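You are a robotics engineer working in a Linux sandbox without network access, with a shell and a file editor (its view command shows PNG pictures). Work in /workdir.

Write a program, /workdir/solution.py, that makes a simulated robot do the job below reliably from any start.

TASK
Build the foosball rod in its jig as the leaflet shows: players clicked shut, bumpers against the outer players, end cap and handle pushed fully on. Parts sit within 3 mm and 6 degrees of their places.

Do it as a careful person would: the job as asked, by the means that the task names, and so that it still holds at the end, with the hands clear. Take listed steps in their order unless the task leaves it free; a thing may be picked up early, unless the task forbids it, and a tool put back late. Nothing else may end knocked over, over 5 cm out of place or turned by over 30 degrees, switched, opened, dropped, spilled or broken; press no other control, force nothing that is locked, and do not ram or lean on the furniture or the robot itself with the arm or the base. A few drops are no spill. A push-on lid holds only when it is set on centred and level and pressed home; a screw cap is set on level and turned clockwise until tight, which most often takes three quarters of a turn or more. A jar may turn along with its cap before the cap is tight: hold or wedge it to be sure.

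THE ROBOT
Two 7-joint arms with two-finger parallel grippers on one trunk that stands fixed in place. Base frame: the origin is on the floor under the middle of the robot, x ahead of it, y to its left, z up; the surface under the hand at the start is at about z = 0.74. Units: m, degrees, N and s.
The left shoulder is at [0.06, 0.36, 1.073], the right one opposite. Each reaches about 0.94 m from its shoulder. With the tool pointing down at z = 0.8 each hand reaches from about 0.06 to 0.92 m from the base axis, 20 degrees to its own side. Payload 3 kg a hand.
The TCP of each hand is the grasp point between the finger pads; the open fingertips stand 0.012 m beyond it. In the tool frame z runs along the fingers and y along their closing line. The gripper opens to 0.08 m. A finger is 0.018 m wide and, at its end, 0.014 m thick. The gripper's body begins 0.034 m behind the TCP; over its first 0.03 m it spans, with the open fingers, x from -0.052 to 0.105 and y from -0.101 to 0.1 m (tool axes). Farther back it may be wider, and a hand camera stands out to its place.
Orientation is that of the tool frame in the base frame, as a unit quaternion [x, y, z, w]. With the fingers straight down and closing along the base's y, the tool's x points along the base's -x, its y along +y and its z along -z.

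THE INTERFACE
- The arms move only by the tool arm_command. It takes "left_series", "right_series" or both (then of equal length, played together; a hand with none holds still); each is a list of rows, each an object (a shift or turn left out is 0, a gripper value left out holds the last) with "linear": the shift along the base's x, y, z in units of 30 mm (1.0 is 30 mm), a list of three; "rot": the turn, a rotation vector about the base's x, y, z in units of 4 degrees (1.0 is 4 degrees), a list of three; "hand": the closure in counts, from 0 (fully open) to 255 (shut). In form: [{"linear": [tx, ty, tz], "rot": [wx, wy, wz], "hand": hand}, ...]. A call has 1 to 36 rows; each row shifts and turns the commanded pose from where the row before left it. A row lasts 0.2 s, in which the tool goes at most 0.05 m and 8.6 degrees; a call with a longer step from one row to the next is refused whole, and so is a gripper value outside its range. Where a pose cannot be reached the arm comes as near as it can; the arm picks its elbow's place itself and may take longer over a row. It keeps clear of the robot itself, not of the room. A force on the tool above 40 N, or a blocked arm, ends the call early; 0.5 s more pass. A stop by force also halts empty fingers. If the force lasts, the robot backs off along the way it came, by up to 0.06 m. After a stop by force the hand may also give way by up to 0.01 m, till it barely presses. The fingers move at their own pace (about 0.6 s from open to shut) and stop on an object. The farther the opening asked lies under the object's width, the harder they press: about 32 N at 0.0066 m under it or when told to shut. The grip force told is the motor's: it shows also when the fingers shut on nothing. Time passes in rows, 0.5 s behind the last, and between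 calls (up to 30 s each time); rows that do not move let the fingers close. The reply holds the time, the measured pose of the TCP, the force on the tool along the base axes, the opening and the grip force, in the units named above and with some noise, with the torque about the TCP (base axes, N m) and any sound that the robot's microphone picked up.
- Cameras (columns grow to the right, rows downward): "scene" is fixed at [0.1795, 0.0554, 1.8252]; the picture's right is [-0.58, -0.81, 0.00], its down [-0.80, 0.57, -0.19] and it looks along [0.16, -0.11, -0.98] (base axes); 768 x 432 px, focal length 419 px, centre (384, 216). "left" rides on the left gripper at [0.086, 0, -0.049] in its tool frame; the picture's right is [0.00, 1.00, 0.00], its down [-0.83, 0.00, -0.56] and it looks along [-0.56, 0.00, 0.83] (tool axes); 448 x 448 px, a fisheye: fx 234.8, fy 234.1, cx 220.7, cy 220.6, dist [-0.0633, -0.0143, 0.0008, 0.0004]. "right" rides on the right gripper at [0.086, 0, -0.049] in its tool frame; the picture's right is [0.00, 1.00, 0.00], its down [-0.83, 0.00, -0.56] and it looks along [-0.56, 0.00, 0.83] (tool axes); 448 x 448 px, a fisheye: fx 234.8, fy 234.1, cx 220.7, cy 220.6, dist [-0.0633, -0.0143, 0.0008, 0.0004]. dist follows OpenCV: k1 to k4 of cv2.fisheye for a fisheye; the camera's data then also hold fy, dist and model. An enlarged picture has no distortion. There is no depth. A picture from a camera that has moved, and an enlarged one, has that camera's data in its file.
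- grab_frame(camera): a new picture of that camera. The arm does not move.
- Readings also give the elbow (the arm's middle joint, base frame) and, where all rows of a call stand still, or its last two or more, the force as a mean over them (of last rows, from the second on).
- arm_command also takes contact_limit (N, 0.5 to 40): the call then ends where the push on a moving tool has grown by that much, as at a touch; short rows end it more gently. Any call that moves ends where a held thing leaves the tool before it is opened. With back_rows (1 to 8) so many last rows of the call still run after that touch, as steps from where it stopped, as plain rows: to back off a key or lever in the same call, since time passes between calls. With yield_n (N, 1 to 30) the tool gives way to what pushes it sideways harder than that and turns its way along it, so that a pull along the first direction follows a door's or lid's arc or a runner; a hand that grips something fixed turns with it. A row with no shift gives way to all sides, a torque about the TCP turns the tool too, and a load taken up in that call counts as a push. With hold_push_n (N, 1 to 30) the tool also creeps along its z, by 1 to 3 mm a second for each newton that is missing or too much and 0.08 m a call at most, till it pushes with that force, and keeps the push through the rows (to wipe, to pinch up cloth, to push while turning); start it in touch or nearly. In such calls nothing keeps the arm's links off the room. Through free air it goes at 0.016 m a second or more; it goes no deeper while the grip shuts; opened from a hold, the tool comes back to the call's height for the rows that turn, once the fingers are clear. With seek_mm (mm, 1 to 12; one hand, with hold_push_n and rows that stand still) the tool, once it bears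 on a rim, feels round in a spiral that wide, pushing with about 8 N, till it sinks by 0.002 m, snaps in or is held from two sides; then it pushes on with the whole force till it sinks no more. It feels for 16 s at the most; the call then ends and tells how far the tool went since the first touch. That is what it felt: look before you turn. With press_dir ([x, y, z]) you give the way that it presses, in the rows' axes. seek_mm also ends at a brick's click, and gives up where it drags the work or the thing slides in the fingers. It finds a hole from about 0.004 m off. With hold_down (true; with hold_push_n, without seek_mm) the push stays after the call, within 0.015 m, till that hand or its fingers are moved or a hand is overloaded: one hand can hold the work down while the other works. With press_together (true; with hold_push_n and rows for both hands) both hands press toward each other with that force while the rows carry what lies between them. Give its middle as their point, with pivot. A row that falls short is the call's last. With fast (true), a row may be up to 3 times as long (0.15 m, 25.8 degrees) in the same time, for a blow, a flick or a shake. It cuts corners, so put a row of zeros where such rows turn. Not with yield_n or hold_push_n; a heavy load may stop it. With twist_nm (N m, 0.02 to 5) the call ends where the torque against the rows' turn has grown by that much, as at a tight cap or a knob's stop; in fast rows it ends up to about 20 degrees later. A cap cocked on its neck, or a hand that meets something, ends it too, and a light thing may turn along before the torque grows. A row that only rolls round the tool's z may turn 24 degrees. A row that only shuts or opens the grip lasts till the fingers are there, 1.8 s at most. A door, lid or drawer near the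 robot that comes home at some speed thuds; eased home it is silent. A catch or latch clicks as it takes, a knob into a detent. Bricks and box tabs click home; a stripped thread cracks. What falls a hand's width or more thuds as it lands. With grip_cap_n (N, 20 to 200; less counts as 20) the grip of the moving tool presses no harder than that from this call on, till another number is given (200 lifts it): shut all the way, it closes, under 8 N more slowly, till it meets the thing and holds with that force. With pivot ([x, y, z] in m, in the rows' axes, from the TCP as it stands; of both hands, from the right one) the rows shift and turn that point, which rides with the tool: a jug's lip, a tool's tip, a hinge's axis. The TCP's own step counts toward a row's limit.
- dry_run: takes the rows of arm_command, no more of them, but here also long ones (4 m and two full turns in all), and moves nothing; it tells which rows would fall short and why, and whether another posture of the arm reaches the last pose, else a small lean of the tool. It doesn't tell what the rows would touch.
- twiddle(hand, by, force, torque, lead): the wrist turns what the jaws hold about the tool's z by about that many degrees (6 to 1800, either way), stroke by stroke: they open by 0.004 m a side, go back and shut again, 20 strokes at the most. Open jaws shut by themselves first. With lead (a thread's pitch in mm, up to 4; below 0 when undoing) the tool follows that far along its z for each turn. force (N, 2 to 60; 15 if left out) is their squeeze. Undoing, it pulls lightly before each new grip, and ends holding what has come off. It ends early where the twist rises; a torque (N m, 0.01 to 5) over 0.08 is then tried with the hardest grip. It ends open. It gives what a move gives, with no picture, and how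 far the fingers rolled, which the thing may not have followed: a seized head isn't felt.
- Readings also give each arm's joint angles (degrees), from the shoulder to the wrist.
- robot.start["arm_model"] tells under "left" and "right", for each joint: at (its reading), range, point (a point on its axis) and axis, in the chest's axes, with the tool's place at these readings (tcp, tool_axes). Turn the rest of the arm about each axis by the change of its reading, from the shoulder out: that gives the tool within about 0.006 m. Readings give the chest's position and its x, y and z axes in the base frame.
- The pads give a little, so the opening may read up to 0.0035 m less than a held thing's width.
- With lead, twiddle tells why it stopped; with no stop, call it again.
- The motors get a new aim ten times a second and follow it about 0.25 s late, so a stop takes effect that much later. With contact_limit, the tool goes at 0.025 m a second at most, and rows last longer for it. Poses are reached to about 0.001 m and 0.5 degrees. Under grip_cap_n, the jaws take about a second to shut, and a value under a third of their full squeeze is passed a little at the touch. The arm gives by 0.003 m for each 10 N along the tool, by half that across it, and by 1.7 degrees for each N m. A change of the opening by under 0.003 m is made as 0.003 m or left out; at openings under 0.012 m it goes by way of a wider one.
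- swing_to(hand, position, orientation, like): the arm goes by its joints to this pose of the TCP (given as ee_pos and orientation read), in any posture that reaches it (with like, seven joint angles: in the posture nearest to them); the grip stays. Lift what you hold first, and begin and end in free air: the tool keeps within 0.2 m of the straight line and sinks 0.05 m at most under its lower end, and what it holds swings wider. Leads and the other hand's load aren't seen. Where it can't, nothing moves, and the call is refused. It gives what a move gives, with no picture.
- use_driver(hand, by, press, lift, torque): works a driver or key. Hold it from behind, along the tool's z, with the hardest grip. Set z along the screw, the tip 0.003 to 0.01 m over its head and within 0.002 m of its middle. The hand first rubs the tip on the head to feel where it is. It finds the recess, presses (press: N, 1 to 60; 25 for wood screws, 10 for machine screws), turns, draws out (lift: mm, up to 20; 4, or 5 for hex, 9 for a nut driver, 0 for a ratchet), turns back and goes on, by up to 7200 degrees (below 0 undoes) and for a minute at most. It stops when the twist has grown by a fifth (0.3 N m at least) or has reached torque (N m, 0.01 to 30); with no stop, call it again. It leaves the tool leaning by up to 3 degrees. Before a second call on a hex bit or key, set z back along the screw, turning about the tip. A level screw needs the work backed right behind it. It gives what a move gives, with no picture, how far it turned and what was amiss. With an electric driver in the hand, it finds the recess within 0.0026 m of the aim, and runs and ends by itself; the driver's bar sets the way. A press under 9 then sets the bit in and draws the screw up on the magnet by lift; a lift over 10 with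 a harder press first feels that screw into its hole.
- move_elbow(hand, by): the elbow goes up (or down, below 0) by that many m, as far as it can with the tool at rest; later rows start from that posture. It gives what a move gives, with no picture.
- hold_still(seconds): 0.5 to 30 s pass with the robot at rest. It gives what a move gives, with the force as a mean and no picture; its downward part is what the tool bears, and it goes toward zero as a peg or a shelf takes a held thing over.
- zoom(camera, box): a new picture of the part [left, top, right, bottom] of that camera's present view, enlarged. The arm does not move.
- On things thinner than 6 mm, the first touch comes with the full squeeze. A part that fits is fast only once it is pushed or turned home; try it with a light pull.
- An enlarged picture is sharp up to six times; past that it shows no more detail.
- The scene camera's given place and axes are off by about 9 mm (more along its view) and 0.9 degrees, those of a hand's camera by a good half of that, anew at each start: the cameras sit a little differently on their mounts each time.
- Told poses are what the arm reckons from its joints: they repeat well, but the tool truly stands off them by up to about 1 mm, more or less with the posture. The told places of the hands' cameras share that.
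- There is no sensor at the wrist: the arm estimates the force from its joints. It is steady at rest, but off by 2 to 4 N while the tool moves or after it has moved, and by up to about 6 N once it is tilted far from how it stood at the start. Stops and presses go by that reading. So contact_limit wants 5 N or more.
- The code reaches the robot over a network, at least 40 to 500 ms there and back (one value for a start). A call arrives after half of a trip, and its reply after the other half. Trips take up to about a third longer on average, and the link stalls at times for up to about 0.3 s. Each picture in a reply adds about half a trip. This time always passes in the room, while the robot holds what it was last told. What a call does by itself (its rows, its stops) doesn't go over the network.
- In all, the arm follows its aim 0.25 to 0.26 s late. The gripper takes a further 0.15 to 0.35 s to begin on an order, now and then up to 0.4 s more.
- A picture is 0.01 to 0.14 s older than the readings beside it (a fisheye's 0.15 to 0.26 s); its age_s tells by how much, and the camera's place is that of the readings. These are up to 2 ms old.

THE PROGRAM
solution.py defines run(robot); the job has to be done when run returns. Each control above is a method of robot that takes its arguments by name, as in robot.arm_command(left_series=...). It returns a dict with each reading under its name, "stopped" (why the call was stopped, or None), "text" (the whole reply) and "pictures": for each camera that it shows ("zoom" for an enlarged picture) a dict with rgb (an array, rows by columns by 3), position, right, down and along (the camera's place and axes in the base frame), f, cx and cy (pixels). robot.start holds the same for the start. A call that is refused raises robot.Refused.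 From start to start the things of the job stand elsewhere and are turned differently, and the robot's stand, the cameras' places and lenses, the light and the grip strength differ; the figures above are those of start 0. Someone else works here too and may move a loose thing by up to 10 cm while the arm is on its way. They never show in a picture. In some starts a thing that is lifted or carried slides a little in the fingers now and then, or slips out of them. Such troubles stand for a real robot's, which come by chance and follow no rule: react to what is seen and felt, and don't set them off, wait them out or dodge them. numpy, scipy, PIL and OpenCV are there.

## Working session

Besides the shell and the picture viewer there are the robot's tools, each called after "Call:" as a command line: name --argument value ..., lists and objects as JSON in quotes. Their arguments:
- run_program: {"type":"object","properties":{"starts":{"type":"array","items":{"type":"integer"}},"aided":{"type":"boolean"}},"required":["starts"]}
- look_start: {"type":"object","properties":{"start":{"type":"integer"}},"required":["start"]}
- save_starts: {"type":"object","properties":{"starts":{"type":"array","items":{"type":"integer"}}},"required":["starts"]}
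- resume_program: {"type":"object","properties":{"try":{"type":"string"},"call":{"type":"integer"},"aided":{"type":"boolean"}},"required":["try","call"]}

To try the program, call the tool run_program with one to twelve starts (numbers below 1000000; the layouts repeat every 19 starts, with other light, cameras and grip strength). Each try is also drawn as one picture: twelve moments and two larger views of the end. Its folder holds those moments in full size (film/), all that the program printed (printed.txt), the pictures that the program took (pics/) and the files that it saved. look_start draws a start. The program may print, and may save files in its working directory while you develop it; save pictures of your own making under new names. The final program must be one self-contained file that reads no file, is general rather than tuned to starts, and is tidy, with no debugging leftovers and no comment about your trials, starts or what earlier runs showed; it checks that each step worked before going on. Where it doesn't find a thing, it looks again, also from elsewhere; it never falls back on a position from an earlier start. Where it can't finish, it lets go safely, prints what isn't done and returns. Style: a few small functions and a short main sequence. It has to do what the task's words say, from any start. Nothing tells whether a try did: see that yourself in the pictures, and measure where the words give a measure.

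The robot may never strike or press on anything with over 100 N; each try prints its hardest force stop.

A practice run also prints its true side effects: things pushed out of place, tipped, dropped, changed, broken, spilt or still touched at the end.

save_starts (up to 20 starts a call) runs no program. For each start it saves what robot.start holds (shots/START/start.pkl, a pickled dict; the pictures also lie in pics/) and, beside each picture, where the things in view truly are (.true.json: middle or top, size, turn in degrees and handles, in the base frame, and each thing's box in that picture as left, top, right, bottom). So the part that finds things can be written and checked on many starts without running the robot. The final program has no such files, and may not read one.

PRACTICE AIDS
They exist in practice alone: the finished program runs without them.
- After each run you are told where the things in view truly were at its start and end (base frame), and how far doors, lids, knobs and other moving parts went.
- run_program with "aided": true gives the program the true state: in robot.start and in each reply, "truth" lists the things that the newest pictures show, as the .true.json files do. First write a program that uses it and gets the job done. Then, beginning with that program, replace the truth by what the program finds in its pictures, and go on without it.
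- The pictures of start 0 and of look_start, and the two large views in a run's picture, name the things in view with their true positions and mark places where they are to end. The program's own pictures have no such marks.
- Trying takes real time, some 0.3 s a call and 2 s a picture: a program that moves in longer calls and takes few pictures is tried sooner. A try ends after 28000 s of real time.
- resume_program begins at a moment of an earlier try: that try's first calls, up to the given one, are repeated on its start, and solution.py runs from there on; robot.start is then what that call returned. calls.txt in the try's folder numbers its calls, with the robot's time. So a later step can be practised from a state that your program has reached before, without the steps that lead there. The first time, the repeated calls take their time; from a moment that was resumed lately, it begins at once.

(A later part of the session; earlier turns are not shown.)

View /workdir/pics/m.png

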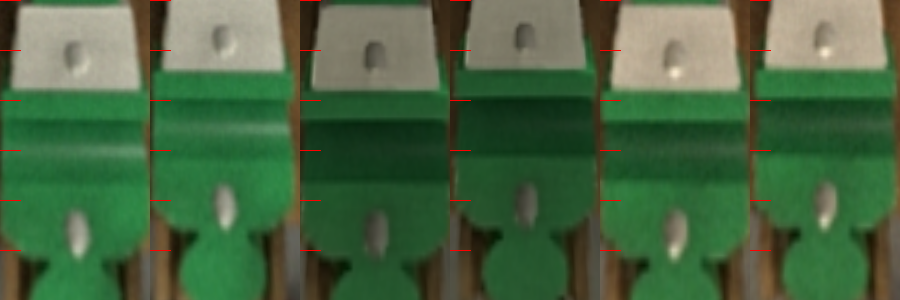

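```bash
cd /workdir && wc -l dev/*.py && cat dev/vis.py
```

```text
   171 dev/arm.py
    44 dev/base0.py
   235 dev/bench.py
     8 dev/cal0.py
    17 dev/col.py
    13 dev/data.py
    25 dev/dbg.py
    44 dev/exp1.py
    19 dev/exp10.py
    24 dev/exp11.py
    21 dev/exp12.py
    46 dev/exp13.py
    39 dev/exp14.py
    23 dev/exp15.py
    27 dev/exp16.py
    17 dev/exp17.py
    19 dev/exp2.py
    35 dev/exp3.py
    23 dev/exp4.py
    88 dev/exp5.py
    36 dev/exp6.py
    41 dev/exp7.py
    22 dev/exp8.py
    24 dev/exp9.py
    23 dev/expbase.py
    14 dev/hand.py
    98 dev/hook.py
    51 dev/jigfit.py
   506 dev/job.py
    32 dev/lay.py
    15 dev/meas.py
    17 dev/meas2.py
    18 dev/mont.py
    26 dev/off.py
    52 dev/plan.py
    36 dev/rep.py
    12 dev/shot.py
    12 dev/slips.py
    32 dev/t1.py
    31 dev/t2.py
    18 dev/t3.py
    24 dev/t4.py
   335 dev/vis.py
  2413 total
from collections import namedtuple
from functools import cached_property, lru_cache
from itertools import chain, cycle, islice, product

import cv2
import numpy as np
from scipy.optimize import least_squares
from scipy.spatial import ConvexHull
from scipy.spatial.transform import Rotation

MM = 0.001
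TABLE = 0.74


def pose(x=0.0, y=0.0, z=0.0, yaw=0.0, pitch=0.0, roll=0.0):
    """A 4 x 4 frame from a place in metres and turns in degrees."""
    frame = np.eye(4)
    frame[:3, :3] = Rotation.from_euler("ZYX", [yaw, pitch, roll], degrees=True).as_matrix()
    frame[:3, 3] = x, y, z
    return frame


def nudge(vector):
    """The frame of a small shift and rotation vector."""
    frame = np.eye(4)
    frame[:3, :3] = Rotation.from_rotvec(vector[3:]).as_matrix()
    frame[:3, 3] = vector[:3]
    return frame


def apply(frame, points):
    return np.asarray(points, float) @ frame[:3, :3].T + frame[:3, 3]


inv = np.linalg.inv


def grid(low, high, step):
    """Places (x, y) all over a rectangle."""
    return np.mgrid[low[0]:high[0]:step, low[1]:high[1]:step].reshape(2, -1).T


def slab(outline, low, high):
    """Corners of a prism whose outline is given as (x, half width) pairs, in mm."""
    return np.array([(x, s * w, z) for x, w in outline for s in (-1, 1) for z in (low, high)], float)


def turned(profile, order=(0, 1, 2)):
    """Points of a body of revolution given as (place along the axis, radius) pairs, in mm."""
    angles = np.linspace(0, 2 * np.pi, 20, endpoint=False)
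    return np.array([(x, r * np.cos(a), r * np.sin(a)) for x, r in profile for a in angles])[:, order]


class Shape:
    """A thing made of coloured convex solids."""

    def __init__(self, name, *solids, step=1.5, plain=()):
        self.name, self.step, self.plain = name, step * MM, plain
        self.colours = np.array([colour for colour, _ in solids] + [""])
        self.solids = [points * MM for _, points in solids]
        self.low, self.high = np.vstack(self.solids).min(axis=0), np.vstack(self.solids).max(axis=0)
        self.planes, edges = [], []
        for index, points in enumerate(self.solids):
            hull = ConvexHull(points)
            self.planes.append(np.unique(hull.equations.round(7), axis=0))
            for face, corners in enumerate(hull.simplices):
                for k, other in enumerate(hull.neighbors[face]):
                    if other > face:
                        a, b = hull.points[np.delete(corners, k)]
                        edges.append([index, *a, *b, *hull.equations[face], *hull.equations[other]])
        self.edges = np.array(edges)

    def cast(self, origins, rays):
        """Which solid each ray meets first (-1 for none), and after how many ray lengths."""
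        which, depth = np.full(len(rays), -1), np.full(len(rays), np.inf)
        for index, planes in enumerate(self.planes):
            slope = rays @ planes[:, :3].T + 1e-12
            reach = -(origins @ planes[:, :3].T + planes[:, 3]) / slope
            enter = np.where(slope < 0, reach, 0).max(axis=1)
            hit = (enter < np.where(slope > 0, reach, np.inf).min(axis=1)) & (enter < depth)
            which[hit], depth[hit] = index, enter[hit]
        return which, depth

    def top(self, places):
        """The colours and the points of the upper surface over places (x, y); the colour is empty beside the shape."""
        which, depth = self.cast(np.insert(places, 2, 1, axis=1), np.tile([0, 0, -1], (len(places), 1)))
        return self.colours[which], np.insert(places, 2, 1 - depth, axis=1)

    @cached_property
    def skin(self):
        """Points all over the upper surface, and their colours."""
        colours, points = self.top(grid(self.low[:2] + 0.3 * MM, self.high[:2], 1.5 * MM))
        return points[colours != ""], colours[colours != ""]

    def outline(self, eye):
        """Points on the colour borders seen from the eye, their outward directions and both colours."""
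        facing = [self.edges[:, k:k + 4] @ np.append(eye, 1) > 0 for k in (7, 11)]
        edges = self.edges[facing[0] != facing[1]]
        counts = np.ceil(np.linalg.norm(edges[:, 4:7] - edges[:, 1:4], axis=1) / self.step).astype(int)
        edges = np.repeat(edges, counts, axis=0)
        along = edges[:, 4:7] - edges[:, 1:4]
        points = edges[:, 1:4] + along * np.concatenate([(np.arange(n) + 0.5) / n for n in counts])[:, None]
        out = np.cross(along, points - eye)
        out *= (np.sign((out * (edges[:, 7:10] + edges[:, 11:14])).sum(axis=1)) / np.linalg.norm(out, axis=1))[:, None]
        inner, _ = self.cast(eye, points - 0.2 * MM * out - eye)
        outer, depth = self.cast(eye, points + 0.6 * MM * out - eye)
        inside, outside = self.colours[edges[:, 0].astype(int)], self.colours[outer]
        keep = (self.colours[inner] == inside) & (inside != outside) & (depth > 0.98)
        return points[keep], out[keep], inside[keep], outside[keep]


def ramp(values, zero, one):
    return np.clip((values - zero) / (one - zero), 0, 1)


def colour_maps(rgb):
    """How much each pixel looks like each colour, judged against the grey of the table."""
    logs = np.log(cv2.GaussianBlur(rgb, (0, 0), 0.7) + 4)
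    warm, golden = logs[..., 0] - logs[..., 1], logs[..., 1] - logs[..., 2]
    for _ in range(3):
        tint = np.hypot(warm, golden) + (logs[..., 1] < np.log(60))
        grey = tint <= max(0.22, np.percentile(tint, 1))
        warm, golden = warm - np.median(warm[grey]), golden - np.median(golden[grey])
    bright = np.exp(logs.max(axis=2) - np.median(logs.max(axis=2)[grey]))
    wood = ramp(warm, 0.06, 0.18) * ramp(golden, 0.1, 0.26)
    return {
        "green": ramp(-warm, 0.2, 0.6),
        "wood": wood,
        "nest": wood,
        "stripe": ramp(golden + 0.6 * warm, 0.15, 0.5) * ramp(warm, -0.5, -0.2),
        "yellow": ramp(golden - 1.5 * warm, 0.15, 0.4) * ramp(warm, 0.0, 0.1) * ramp(bright, 0.6, 0.9),
        "red": ramp(warm - golden, -0.05, 0.1) * ramp(warm, 0.2, 0.35),
        "black": ramp(bright, 0.7, 0.45) * ramp(np.hypot(warm, golden), 0.45, 0.25),
    }


def sample(image, spots):
    """The values of an image at a list or a grid of pixel places."""
    grid = spots.reshape(len(spots), -1, 2).astype(np.float32)
    return cv2.remap(image, grid, None, cv2.INTER_LINEAR).reshape(spots.shape[:-1] + image.shape[2:])


class View:
    """A picture of a hand camera, with the camera's frame."""

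    def __init__(self, picture, mount):
        self.lens = picture
        self.rgb = picture["rgb"].astype(np.float32)
        self.maps = colour_maps(self.rgb)
        self.unexplained = {colour: image.copy() for colour, image in self.maps.items()}
        rows, columns = np.indices(self.rgb.shape[:2])
        self.clear = ((np.hypot(columns - picture["cx"], rows - picture["cy"]) < 215) & (rows < 385)).astype(np.float32)
        axes = np.column_stack([picture["right"], picture["down"], picture["along"]])
        self.frame = nudge([*picture["position"], *Rotation.from_matrix(axes).as_rotvec()]) @ mount

    def project(self, points):
        """Pixels of points given in the camera's frame."""
        lens = self.lens
        off_axis = np.hypot(points[..., 0], points[..., 1]) + 1e-12
        angle = np.minimum(np.arctan2(off_axis, points[..., 2]), 1.5)
        radius = angle * np.polyval([*lens["dist"][::-1], 1], angle ** 2)
        return points[..., :2] * (radius / off_axis)[..., None] * [lens["f"], lens["fy"]] + [lens["cx"] - 0.5, lens["cy"] - 0.5]

    def values(self, image, points):
        """What one of the view's maps holds at points given in the base frame."""
        return sample(image, self.project(apply(inv(self.frame), points)))

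    def blank(self, images, shape, frame, margin):
        """Wipe a shape out of some of the view's maps."""
        covered = np.zeros(self.clear.shape, np.uint8)
        for index in range(len(shape.solids)):
            edges = shape.edges[shape.edges[:, 0] == index]
            points = np.linspace(edges[:, 1:4], edges[:, 4:7], 6).reshape(-1, 3)
            pixels = self.project(apply(inv(self.frame) @ frame, points))
            cv2.fillConvexPoly(covered, cv2.convexHull(np.rint(pixels).astype(np.int32)), 1)
        covered = cv2.dilate(covered, np.ones((2 * margin + 1,) * 2, np.uint8))
        for image in images:
            image[covered > 0] = 0

    def hide(self, shape, frame, margin=1):
        """Leave out from now on what a shape covers."""
        self.blank([self.clear], shape, frame, margin)

    def borders(self, shape, placed, reach):
        """Where the colour borders of a shape, placed in the camera's frame, show within reach (m) of their places."""
        points, out, inside, outside = shape.outline(inv(placed)[:3, 3])
        spots = self.project(apply(placed, points))
        seen = sample(self.clear, spots) > 0.5
        if not seen.any():
            return np.zeros((0, 3)), np.zeros((0, 2)), np.zeros((0, 2)), np.zeros(0)
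        points, out, inside, outside, spots = (a[seen] for a in (points, out, inside, outside, spots))
        normals = self.project(apply(placed, points + MM * out)) - spots
        scale = np.linalg.norm(normals, axis=1, keepdims=True)
        normals /= scale
        span = np.maximum(reach / MM * scale, 1.5)
        offsets = np.arange(-np.ceil(span.max()) - 2.5, np.ceil(span.max()) + 3, 0.5)
        lines = spots[:, None] + offsets[:, None] * normals[:, None]
        rgb = sample(self.rgb, lines)
        slope = np.linalg.norm(rgb[:, 5:-3] - rgb[:, 3:-5], axis=2)
        change = np.zeros_like(slope)
        for colour, image in self.maps.items():
            side = (inside == colour).astype(float) - (outside == colour)
            if side.any():
                amount = sample(image, lines)
                change += side[:, None] * (amount[:, :-8] - amount[:, 8:])
        plain = np.isin(inside, shape.plain)
        change[plain] = np.maximum(change[plain], 0.3)
        offsets = offsets[4:-4]
        score = slope * np.clip(change, 0, 0.6) * np.exp(-0.7 * (offsets / span) ** 2) * (abs(offsets) <= span)
        rows, best = np.arange(len(points)), score.argmax(axis=1).clip(1, len(offsets) - 2)
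        before, peak, after = (slope[rows, best + k] for k in (-1, 0, 1))
        shift = np.clip((after - before) / np.maximum(2 * (2 * peak - before - after), 1e-3), -1, 1)
        spots = spots + (offsets[best] + 0.5 * shift)[:, None] * normals
        return points, normals, spots, ramp(score[rows, best], 1.0, 8.0)


def refine(shape, frame, views, slack, mount_slack=(0,) * 6, reaches=(5, 3, 2, 1.2, 0.8)):
    """Fit a shape's frame to the views, by the given slack (mm, degrees) along and about its axes.

    Returns the frame, the share of its borders that the views confirm, and the correction of the camera's mount.
    """
    scale = np.concatenate([slack, mount_slack]) * np.tile([MM] * 3 + [np.radians(1)] * 3, 2)
    state = np.zeros(12)

    def placed(view, state):
        return inv(view.frame @ nudge(state[6:] * scale[6:])) @ frame @ nudge(state[:6] * scale[:6])

    def errors(state):
        return np.concatenate([((view.project(apply(placed(view, state), points)) - spots) * normals).sum(axis=1)
                               for view, (points, normals, spots, _) in zip(views, found)])

    for reach in reaches:
        found = [view.borders(shape, placed(view, state), reach * MM) for view in views]
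        trust = np.concatenate([f[3] for f in found])
        base = errors(state)
        slopes = np.column_stack([(errors(state + 1e-3 * e) - base) / 1e-3 if s else 0 * base
                                  for e, s in zip(np.eye(12), scale)])
        step = np.zeros(12)
        for width in np.geomspace(3 * reach, 0.5 * reach + 0.2, 6):
            weights = trust / (1 + ((base + slopes @ step) / width) ** 2) ** 2 * 0.5
            step = np.linalg.solve(slopes.T * weights @ slopes + np.eye(12), -slopes.T * weights @ base - state)
        state += step
    share = (trust * (abs(errors(state)) < 1.2)).sum() / max(len(trust), 20)
    return frame @ nudge(state[:6] * scale[:6]), share, nudge(state[6:] * scale[6:])


def search(shape, views, table, height, yaws, step=3 * MM):
    """Frames, best first, at which a shape lying flat matches the colours that are not yet explained in the views."""
    plane = apply(table, np.moveaxis(np.mgrid[-0.19:0.42:step, -0.645:0.645:step, height:height + 0.5:1][..., 0], 0, -1))
    colours = [c for c in views[0].maps if c in shape.colours and c not in ("stripe", "nest")]
    maps, total = 0, 1e-3
    for view in views:
        points = apply(inv(view.frame), plane)
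        pixels, distance = view.project(points), np.linalg.norm(points, axis=2)
        weight = sample(view.clear, pixels) * (distance < 0.55) / distance ** 8
        maps, total = maps + weight * np.array([sample(view.unexplained[c], pixels) for c in colours]), total + weight
    maps = (maps / total).astype(np.float32)
    radius = int(np.linalg.norm(np.maximum(-shape.low, shape.high)[:2]) / step) + 4
    places = np.mgrid[-radius:radius + 1, -radius:radius + 1].reshape(2, -1).T * step
    labels = shape.top(places)[0].reshape(2 * radius + 1, -1)
    labels[labels == "nest"] = "wood"
    around = cv2.dilate(np.uint8(labels != ""), np.ones((7, 7), np.uint8)) * (labels == "")
    weights = np.sqrt([(labels == c).sum() for c in colours])
    kernels = [np.float32(((labels == c) / w ** 2 - around / around.sum()) * w / weights.sum()) for c, w in zip(colours, weights)]
    scores = np.zeros((len(yaws), *plane.shape[:2]), np.float32)
    for score, yaw in zip(scores, yaws):
        turn = cv2.getRotationMatrix2D((radius, radius), float(yaw), 1)
        for image, kernel in zip(maps, kernels):
            score += cv2.filter2D(image, -1, cv2.warpAffine(kernel, turn, kernel.shape), borderType=cv2.BORDER_CONSTANT)
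    best, turns, found = scores.max(axis=0), scores.argmax(axis=0), []
    while len(found) < 12 and (best.max() > 0.25 or not found):
        cell = np.unravel_index(best.argmax(), best.shape)
        found.append((best[cell], pose(*plane[cell][:2], TABLE, yaws[turns[cell]])))
        best[np.linalg.norm(plane - plane[cell], axis=2) < 0.45 * max(shape.high - shape.low)] = 0
    return found


def find_leaflet(views, rod_rest):
    """The frame of the lower edge of the leaflet, a bright sheet that leans back behind the rod's rest."""
    def border(inset):
        spots = [(inset, y) for y in np.linspace(-0.2, 0.2, 15)]
        spots += [(up, side * (0.21 - inset)) for up in (0.015, 0.035, 0.055, 0.075) for side in (-1, 1)]
        return [(0.45 * up, y, 0.89 * up + 3 * MM) for up, y in spots]

    places = apply(rod_rest, np.mgrid[0.04:0.22:0.004, -0.25:0.25:0.008, 0:1].reshape(3, -1).T)
    shades = [np.log(cv2.GaussianBlur(view.rgb, (0, 0), 1).sum(axis=2) + 10) for view in views]
    found = []
    for yaw in np.arange(-27, 28, 1.5):
        inner, outer = (places[:, None] + apply(pose(yaw=yaw), border(inset)) for inset in (5 * MM, -5 * MM))
        scores = sum(np.clip(view.values(shade, inner) - view.values(shade, outer), -0.2, 0.2).mean(axis=1)
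                     for view, shade in zip(views, shades))
        found.append((scores.max() / (0.2 * len(views)), pose(*places[scores.argmax()], yaw)))
    return max(found, key=lambda candidate: candidate[0])


def player(name, *extras):
    """A player half, with its origin under the groove's middle and its head towards +x."""
    return Shape(name, ("black", slab([(-64, 11), (-51, 11)], 0, 11)), ("green", slab([(-51, 7), (-29, 9)], 0, 11)),
                 ("white", slab([(-29, 11), (-12, 13)], 0, 11)), ("green", slab([(22, 5), (25, 5)], 0, 11)), *extras)


def head(*profile):
    return "green", turned(profile, (1, 2, 0)) + [31, 0, 0]


def channel(name, length, width):
    """A parts rest: a floor between two rails."""
    rail = slab([(-length / 2, 2), (length / 2, 2)], 0, 7.5)
    return Shape(name, ("wood", slab([(-length / 2, width / 2), (length / 2, width / 2)], 0, 5)),
                 *[("wood", rail + [0, s * (width / 2 - 2), 0]) for s in (-1, 1)], step=2.5)


PITCH, FLOOR, HALF, TIP = 130 * MM, 30 * MM, 11 * MM, 342 * MM
BACK = player("player back", ("green", slab([(-12, 15), (-6, 15)], 0, 11)), ("green", slab([(-6, 15), (6, 15)], 0, 5)),
              ("green", slab([(6, 15), (17, 15), (22, 10)], 0, 11)), head((0, 9), (11, 9)))
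FRONT = player("player front", ("green", slab([(-12, 15), (17, 15), (22, 10)], 0, 11)), head((0, 9), (7, 9), (11, 5)),
               *[("stripe", slab([(-10.5, 2.2), (19.5, 2.2)], 11, 11.1) + [0, y, 0]) for y in (-8, 0, 8)])
BUMPER = Shape("bumper", ("black", turned([(-11, 9.5), (-9, 12), (9, 12), (11, 9.5)])))
CAP = Shape("end cap", ("yellow", turned([(-12, 7), (-9, 10.5), (11, 10.5), (12, 9.5)])))
HANDLE = Shape("handle", ("red", turned([(-47.5, 9.5), (-45, 13), (-39, 15), (10, 15), (33, 14)])),
               ("red", turned([(33, 14), (41, 15), (46, 15), (47.5, 13.5)])))
ROD = Shape("rod", ("steel", turned([(-289.5, 6), (340, 6), (342, 4.8)], (1, 0, 2))),
            ("black", turned([(-339.5, 6.05), (-289.5, 6.05)], (1, 0, 2))),
            ("steel", turned([(-342, 4.8), (-339.5, 6)], (1, 0, 2))),
            *[("steel", turned([(s * 16, 6), (s * 18, 8.5), (s * 21.5, 8.5)], (1, 0, 2))) for s in (-1, 1)],
            step=2, plain=("steel",))
JIG = Shape("jig", ("wood", slab([(-75.5, 174.5), (51.5, 174.5)], 0, 13.7)),
            *[(colour, slab(outline, low, high) + [0, y, 0]) for y in (-130, 0, 130) for colour, outline, low, high in (
                ("wood", [(-69.5, 16.4), (-50, 16.4)], 13.7, 35.6), ("wood", [(-50, 14), (27, 14)], 13.7, 29.9),
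                ("nest", [(-48, 14), (22, 14)], 29.9, 30), ("wood", [(27, 14.4), (45.5, 14.4)], 13.7, 35.6))],
            step=2.5, plain=("nest",))
ROD_REST = Shape("rod rest", ("wood", slab([(-13, 210), (13, 210)], 0, 6)),
                 *[("wood", slab([(-26, 10), (26, 10)], 0, 24) + [0, y, 0]) for y in (-220, 220)], step=3)
RESTS = channel("short rest", 170, 26), channel("long rest", 200, 29)
LEAFLET = Shape("leaflet", *[("paper", slab([(x - 4, 216), (200, 216)], 0, 2 * x + 10)) for x in range(0, 140, 5)])
```

```bash
cd /workdir && cat dev/arm.py dev/bench.py
```

```text
class Mishap(Exception):
    """Something did not go as planned; the step can be tried again."""


class Unfinished(Exception):
    """A step could not be done."""


def numbers(frame):
    """Place and yaw, pitch and roll of a frame."""
    return np.concatenate([frame[:3, 3], Rotation.from_matrix(frame[:3, :3]).as_euler("ZYX", degrees=True)])


def lifted(frame, by):
    return pose(z=by) @ frame


def at_height(frame, height):
    return lifted(frame, height - frame[2, 3])


def gap(one, other):
    """Distance (mm) and angle (degrees) between two frames."""
    between = inv(one) @ other
    return np.linalg.norm(between[:3, 3]) / MM, np.degrees(Rotation.from_matrix(between[:3, :3]).magnitude())


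def gaze(point, distance, yaw=0.0, pitch=0.0):
    """The hand's frame that puts a point on the camera's axis."""
    return pose(*point, yaw, pitch) @ pose(0.086 - 0.56 * distance, 0, 0.83 * distance - 0.049)


FINGER = Shape("finger", ("pad", slab([(-9, 7.25), (9, 7.25)], -12, 12) + [0, 7.25, 0]),
               ("arm", np.array([(x, y, z) for x in (-9, 9) for y, z in ((6, 12), (15, 12), (27, 26), (27, 40), (12, 40))])))


class Link:
    """Calls the robot, and keeps its newest readings and the count of the clicks heard."""

    def __init__(self, robot):
        self.robot, self.reading, self.clicks = robot, dict(robot.start), 0

    def call(self, control, **arguments):
        try:
            reply = getattr(self.robot, control)(**arguments)
        except self.robot.Refused as refusal:
            raise Mishap(f"the robot refused {control}: {refusal}") from refusal
        self.reading.update(reply)
        self.clicks += any("heard" in line and "snap" in line for line in reply["text"].splitlines())
        return reply

    def play(self, paths, touch=None):
        """Lead one or both hands through lists of frames. Tells whether a touch of that force (N) held them back."""
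        for first in range(0, max(map(len, paths.values())), 36):
            series = {arm.side + "_series": arm.rows(path[first:first + 36]) for arm, path in paths.items()}
            stopped = self.call("arm_command", **series, **({"contact_limit": touch} if touch else {}))["stopped"]
            miss = max(arm.arrive(path[first:first + 36][-1], stopped, touch) for arm, path in paths.items())
            if any(arm.load and not arm.holds() for arm in paths):
                raise Mishap("the part has left the fingers")
            if touch and ("force" in stopped if stopped else miss > 3):
                return True
            if stopped or miss > 8:
                raise Mishap(stopped or "the arm fell short")
        return False

    def grip(self, arms, width):
        self.call("arm_command", **{arm.side + "_series": [{"hand": 255 * (1 - width / 0.08)}] for arm in arms})


class Arm:
    """An arm. Its frame lies at the TCP, with z up the hand and the camera behind it on the -x side."""

    def __init__(self, link, side):
        self.link, self.side, self.sign = link, side, 1 if side == "left" else -1
        self.shoulder = np.add(link.reading["chest position"], [0.06, 0.36 * self.sign, 0])
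        self.aim = self.frame
        self.mount = np.eye(4)  # correction of the camera's place on the hand
        self.jig = None  # the jig's frame as this arm reckons it
        self.load = self.held = None  # the thing in the fingers, and its frame in the hand's

    def read(self, name):
        return np.array(self.link.reading[f"{self.side}_{name}"])

    @property
    def frame(self):
        turn = Rotation.from_quat(self.read("orientation")).as_rotvec()
        return nudge([*self.read("ee_pos"), *turn]) @ pose(pitch=180)

    def holds(self):
        return self.read("gripper_width") > 7 * MM and self.read("grip_force") > 5

    def bearing(self, frame):
        """The direction of a frame from the shoulder, counted outwards."""
        x, y, _ = frame[:3, 3] - self.shoulder
        return np.degrees(np.arctan2(y, x)) * self.sign

    def twist(self, frame):
        """How far the wrist is turned from the middle of its range."""
        return (np.degrees(np.arctan2(frame[1, 0], frame[0, 0])) + (20 - self.bearing(frame)) * self.sign + 180) % 360 - 180

    def stretch(self, frame):
        """How far out from the shoulder the wrist is."""
        return np.linalg.norm((apply(frame, [0, 0, 0.207]) - self.shoulder)[:2])

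    def reaches(self, frame):
        own_side = min(self.sign * (frame - self.jig)[1, 3], self.sign * frame[1, 3]) > -0.35 and self.bearing(frame) > -72
        return own_side and 0.26 < self.stretch(frame) < 0.78 and abs(self.twist(frame)) < 140

    def elbow_is_out(self):
        return self.read("joint angles")[4] > 35

    def swing_elbow_out(self):
        """Take the posture in which the arm can fold up farthest."""
        self.link.call("swing_to", hand=self.side, position=self.read("ee_pos").tolist(),
                       orientation=self.read("orientation").tolist(), like=[85, 65, -108, 150, 60, 78, -60])
        self.aim = self.frame

    def steps(self, start, end, step):
        """Frames along the way between two frames, turning the way that the wrist can."""
        first, last = numbers(start), numbers(end)
        turn = self.twist(end) - self.twist(start)
        last[3] = first[3] + turn + (last[3] - first[3] - turn + 180) % 360 - 180
        count = int(max(np.linalg.norm((last - first)[:3]) / step, np.linalg.norm((last - first)[3:]) / 8)) + 1
        return [pose(*(first + (last - first) * k / count)) for k in range(1, count + 1)]

    def rows(self, frames):
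        return [{"linear": ((b[:3, 3] - a[:3, 3]) / 0.03).tolist(),
                 "rot": (Rotation.from_matrix(b[:3, :3] @ a[:3, :3].T).as_rotvec(degrees=True) / 4).tolist()}
                for a, b in zip([self.aim, *frames], frames)]

    def arrive(self, target, stopped, pressing):
        """Reckon where the arm now aims, and tell its miss. It lands with a little scatter, so small misses count in part."""
        miss = inv(target) @ self.frame
        share = 1 if stopped else 0 if pressing else 0.4 if gap(target, self.frame)[0] < 1.2 else 1
        self.aim = target @ nudge(share * np.append(miss[:3, 3], Rotation.from_matrix(miss[:3, :3]).as_rotvec()))
        return max(gap(target, self.frame))

    def move(self, *targets, step=0.04, touch=None):
        path = [f for start, end in zip([self.aim, *targets], targets) for f in self.steps(start, end, step)]
        return self.link.play({self: path}, touch)

    def feel(self, target, force):
        """Move slowly until the hand touches something with that force. Tells whether it did."""
        return self.move(target, step=2 * MM, touch=force)

    def settle(self, target):
        """Go to a frame and correct what the arm falls short of it."""
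        for _ in range(4):
            self.move(target, step=0.01)
            if max(gap(self.frame, target)) < 0.6:
                break

    def grip(self, width):
        self.link.grip([self], width)

    def grasp(self, target, width):
        """Come down to a frame and shut the fingers on something of that width (mm)."""
        self.settle(lifted(target, 18 * MM))
        if self.move(target, step=4 * MM, touch=8):
            raise Mishap("the fingers met something on their way down")
        self.grip(0)
        if abs(self.read("gripper_width") / MM - width + 1) > 3.5:
            raise Mishap("the fingers did not shut on the part")

    def look(self):
        view = View(self.link.call("grab_frame", camera=self.side)["pictures"][self.side], self.mount)
        for turn in (0, 180):
            view.hide(FINGER, self.frame @ pose(yaw=turn) @ pose(y=self.read("gripper_width") / 2), 3)
        return view


TELLTALE = {BACK: "green", FRONT: "green", BUMPER: "black", CAP: "yellow", HANDLE: "red"}
COUNTS = {BACK: 3, FRONT: 3, BUMPER: 2, CAP: 1, HANDLE: 1}
KINDS = ((FRONT, 9, range(0, 360, 10), 0.33), (HANDLE, 19, range(0, 180, 10), 0.5),  # shape, height, yaws, least share
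         (CAP, 14, range(0, 180, 15), 0.5), (BUMPER, 16, range(0, 180, 15), 0.55))


class Thing:
    """A shape at a place."""

    def __init__(self, shape, frame):
        self.shape, self.frame = shape, frame

    @property
    def points(self):
        return apply(self.frame, self.shape.skin[0])

    def covers(self, other):
        """Whether the other thing lies partly in this one's place."""
        return (self.shape.top(apply(inv(self.frame), other.points[::5])[:, :2])[0] != "").mean() > 0.15

    def range(self, view):
        """How far off the thing seems in a view, its slant counted in."""
        line = (view.frame - self.frame)[:3, 3]
        return line @ line / line[2]

    def visible(self, view):
        return view.values(view.clear, self.points).mean()

    def plain_in(self, view):
        return self.range(view) < 0.4 and self.visible(view) > 0.75

    def shows(self, view, maps, colour=None):
        """How well the thing shows one of its colours in a set of the view's maps."""
        colour = colour or TELLTALE[self.shape]
        points = self.points[self.shape.skin[1] == colour]
        clear = view.values(view.clear, points)
        return (view.values(maps[colour], points) * clear).sum() / (clear.sum() + 5)

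    def explain(self, views):
        """Keep the thing from being taken for something else."""
        for view in views:
            colours = ["wood"] if "wood" in self.shape.colours else view.maps
            view.blank([view.unexplained[colour] for colour in colours], self.shape, self.frame, 3)
            if self.shape is ROD:
                view.hide(ROD, self.frame)


class Relief:
    """The heights of a set of things over the table, widened by a margin (mm)."""

    def __init__(self, things, margin):
        self.heights = np.full((650, 1200), TABLE, np.float32)
        for thing in things:
            points = thing.points
            np.maximum.at(self.heights, self.cells(points), points[:, 2])
        self.heights = cv2.dilate(self.heights, np.ones((margin + 1,) * 2, np.uint8))

    @staticmethod
    def cells(points):
        return tuple(np.clip((points[:, :2] + [0, 1.2]) / (2 * MM), 0, [649, 1199]).astype(int).T)

    def clears(self, frame, points):
        """Whether points, given in a frame, lie above everything."""
        points = apply(frame, points)
        return (points[:, 2] >= self.heights[self.cells(points)]).all()


def sheet(low, high, z):
    """Points all over a level rectangle given in mm."""
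    return np.insert(grid(low, np.add(high, 0.1), 3), 2, z, axis=1) * MM


@lru_cache(None)
def underside(width, opening):
    """Points on the lower faces of a hand that shuts from an opening to a width (mm)."""
    outer = opening / 2 + 14.5
    finger = np.vstack([sheet((-9, -outer), (9, -width / 2 - 4), -12), sheet((-9, -outer - 6), (9, -outer), 12),
                        sheet((-9, -outer - 12), (9, -outer - 6), 19)])
    return np.vstack([finger, finger * [1, -1, 1], sheet((-24, -102), (24, 102), 32), sheet((-105, -36), (54, 36), 38)])


def footprint(shape, margin, z):
    """Points on a level rectangle round a shape, z (mm) above its bottom."""
    return sheet(shape.low[:2] / MM - margin, shape.high[:2] / MM + margin, shape.low[2] / MM + z)


class Bench:
    """The map of the table: the fixed things, the loose parts, and the parts that are built in."""

    def __init__(self, jig):
        self.jig, self.fixed, self.loose, self.built, self.rod = jig, [Thing(JIG, jig)], [], [], None
        self.lost_at = pose(0.17) @ jig  # where a missing part is looked for first

    def parts(self, shape):
        return [thing for thing in self.loose if thing.shape is shape]

    def missing(self):
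        return [shape for shape, count in COUNTS.items() if sum(thing.shape is shape for thing in self.loose + self.built) < count]

    def lose(self, thing):
        self.loose.remove(thing)
        self.lost_at = thing.frame

    def others(self, *things):
        return [thing for thing in (*self.fixed, *self.loose, *self.built, self.rod) if thing not in things]

    def find_fixtures(self, views):
        """Find the rod on its rest, the leaflet and the parts' rests."""
        self.fixed[0].explain(views)
        frame = search(ROD_REST, views, self.jig, 8 * MM, np.arange(-21, 22, 1.5))[0][1]
        frame, share, _ = refine(ROD_REST, frame, views, (5, 5, 0, 0, 0, 2))
        score, leaflet = find_leaflet([view for view in views if view.frame[0, 2] > 0.5], frame)
        if share < 0.35 or score < 0.5:
            raise Mishap("the rod's rest or the leaflet was not seen")
        self.rod = Thing(ROD, lifted(frame, 28 * MM))
        self.fixed[1:] = Thing(ROD_REST, frame), Thing(LEAFLET, leaflet)
        self.fixed[1].explain(views)
        for _, frame in search(RESTS[1], views, self.jig, 6 * MM, range(0, 180, 5))[:2]:
            fits = {shape: refine(shape, frame, views, (10, 5, 0, 0, 0, 4), reaches=(8, 5, 3, 2, 1.2)) for shape in RESTS}
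            shape = max(fits, key=lambda shape: fits[shape][1])
            self.fixed.append(Thing(shape, fits[shape][0]))

    def rested(self, shape, frame):
        """The frame, level and at the height where the shape lies on what is under most of it."""
        frame = pose(*frame[:2, 3], TABLE, numbers(frame)[3])
        points, tops = apply(frame, shape.skin[0][::7]), TABLE
        for thing in self.fixed + [thing for thing in self.built if thing.shape is BACK]:
            if gap(thing.frame, frame)[0] < 320:
                tops = np.maximum(tops, thing.frame[2, 3] + thing.shape.top(apply(inv(thing.frame), points)[:, :2])[1][:, 2])
        return at_height(frame, np.median(tops) - shape.low[2])

    def fit(self, thing, views):
        """The part that lies about where the thing is, the share of its borders that is confirmed, and its best view."""
        views = sorted(views, key=lambda view: -thing.visible(view) ** 2 / thing.range(view))[:2]
        shape, guesses = thing.shape, [thing.frame]
        if shape is FRONT:
            shape = FRONT if thing.shows(views[0], views[0].maps, "stripe") > 0.35 else BACK
        else:
            yaw = self.likely_yaw(shape, thing.frame)
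            turns = [(numbers(thing.frame)[3] - yaw + 90) % 180 - 90] if shape is HANDLE else (0, -30, 30, -60, 60, 90)
            guesses = [pose(*thing.frame[:3, 3], yaw + turn) for turn in turns]
        fits = [refine(shape, guess, views, (5, 5, 0, 0, 0, 8)) for guess in guesses]
        frame, share, _ = max(fits, key=lambda fit: fit[1] + 0.08 * (gap(fit[0], guesses[0])[1] < 15))
        return Thing(shape, frame), share, views[0]

    def likely_yaw(self, shape, frame):
        """How a round part would lie: as it did before, else along the nearest rest with its opening towards the jig."""
        for old in self.loose[::-1]:
            if old.shape is shape and gap(old.frame, frame)[0] < 120:
                return numbers(old.frame)[3]
        rest = min(self.fixed[3:], key=lambda rest: gap(rest.frame, frame)[0]).frame
        return numbers(rest)[3] + 180 * (rest[1, 0] * (frame - self.jig)[1, 3] > 0)

    def detect(self, views, known, shape, height, yaws, least):
        """The parts of a kind that the views show, each with its best view."""
        frames = [thing.frame for thing in known] + [frame for _, frame in search(shape, views, self.jig, height * MM, yaws)]
        guesses = [Thing(shape, self.rested(shape, frame)) for frame in frames]
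        fits = [self.fit(guess, views) for guess in guesses
                if any(guess.range(view) < 0.7 and guess.shows(view, view.unexplained) > 0.2 for view in views)]
        for thing, share, view in sorted(fits, key=lambda fit: -fit[1]):
            on_table = (thing.frame - self.jig)[0, 3] > -0.19
            if share > least and on_table and thing.visible(view) > 0.4 and thing.shows(view, view.unexplained) > 0.28:
                thing.explain(views)
                yield thing, view

    def observe(self, views):
        """Bring the map of the loose parts up to date."""
        for thing in self.others(*self.loose):
            thing.explain(views)
        for kind in KINDS:
            known = [thing for thing in self.loose if TELLTALE[thing.shape] == TELLTALE[kind[0]]]
            for thing, view in list(self.detect(views, known, *kind)):
                old = next((old for old in known if old.covers(thing)), None)
                if old is None:
                    self.loose.append(thing)
                    continue
                known.remove(old)
                if thing.plain_in(view):
                    old.shape, old.frame = thing.shape, thing.frame
            for thing in known:
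                if any(thing.plain_in(view) and thing.shows(view, view.unexplained) < 0.2 for view in views):
                    self.lose(thing)
                else:
                    thing.explain(views)


Grip = namedtuple("Grip", "frame width opening")
Pick = namedtuple("Pick", "arm grip slide")
PLAYER_HOLDS = (-57, 0, 22), (32, 0, 18), (-40, 0, 17), (-22, 0, 25)  # place along the part, turn, width
HOLDS = {BACK: ((2.5, 0, 30), *PLAYER_HOLDS), FRONT: ((18, 0, 30), (2.5, 0, 30), *PLAYER_HOLDS),
         BUMPER: ((-2, 0, 24), (0, 90, 22)), CAP: ((0, 0, 21), (0, 90, 24)), HANDLE: ((0, 0, 30), (-28, 0, 30), (28, 0, 30))}


def grips(shape, for_building):
    """The ways to hold a part. It is built in by its first hold, a round part with the camera behind it."""
    holds = HOLDS[shape][:1] if for_building else HOLDS[shape]
    flips = (0,) if for_building and shape not in (BACK, FRONT) else (0, 180)
    height = (12.8 if shape in (BACK, FRONT) else 4.5) * MM
    return [Grip(pose(along * MM, 0, height, turn + flip), width, width + room)
            for room in (16, 9) for along, turn, width in holds for flip in flips]


class Room:
    """The room that a set of obstacles leaves to hands and parts. A part may lie under the rod, but under nothing else."""

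    def __init__(self, obstacles, margin):
        self.all = Relief(obstacles, margin)
        self.roof = Relief([thing for thing in obstacles if thing.shape is ROD], margin)
        self.walls = Relief([thing for thing in obstacles if thing.shape is not ROD], margin)

    def admits(self, arm, frame, grip):
        """Whether an arm can come down to a part at this frame, and shut or open there."""
        return arm.reaches(frame @ grip.frame) and self.all.clears(frame @ grip.frame, underside(grip.width, grip.opening))

    def slide(self, thing, arm, grip):
        """The shortest level shift after which a part can be lifted, or None."""
        skin = thing.shape.skin[0][::3]
        if self.roof.clears(thing.frame, skin):
            return np.zeros(3)
        sole = np.insert(skin[:, :2], 2, thing.shape.low[2] + 3 * MM, axis=1)
        for length, yaw in product(range(15, 100, 10), range(0, 360, 30)):
            shift = apply(pose(yaw=yaw), [length * MM, 0, 0])
            way = [pose(*share * shift) @ thing.frame for share in np.linspace(1, 0.15, 10)]
            if self.roof.clears(way[0], skin) and all(
                    self.walls.clears(frame, sole) and self.admits(arm, frame, grip._replace(opening=grip.width)) for frame in way):
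                return shift
        return None

    def picks(self, thing, arms, for_building):
        """The ways in which the arms can take a part, the best first."""
        for grip, arm in product(grips(thing.shape, for_building), arms):
            if self.admits(arm, thing.frame, grip) and (slide := self.slide(thing, arm, grip)) is not None:
                yield Pick(arm, grip, slide)
```

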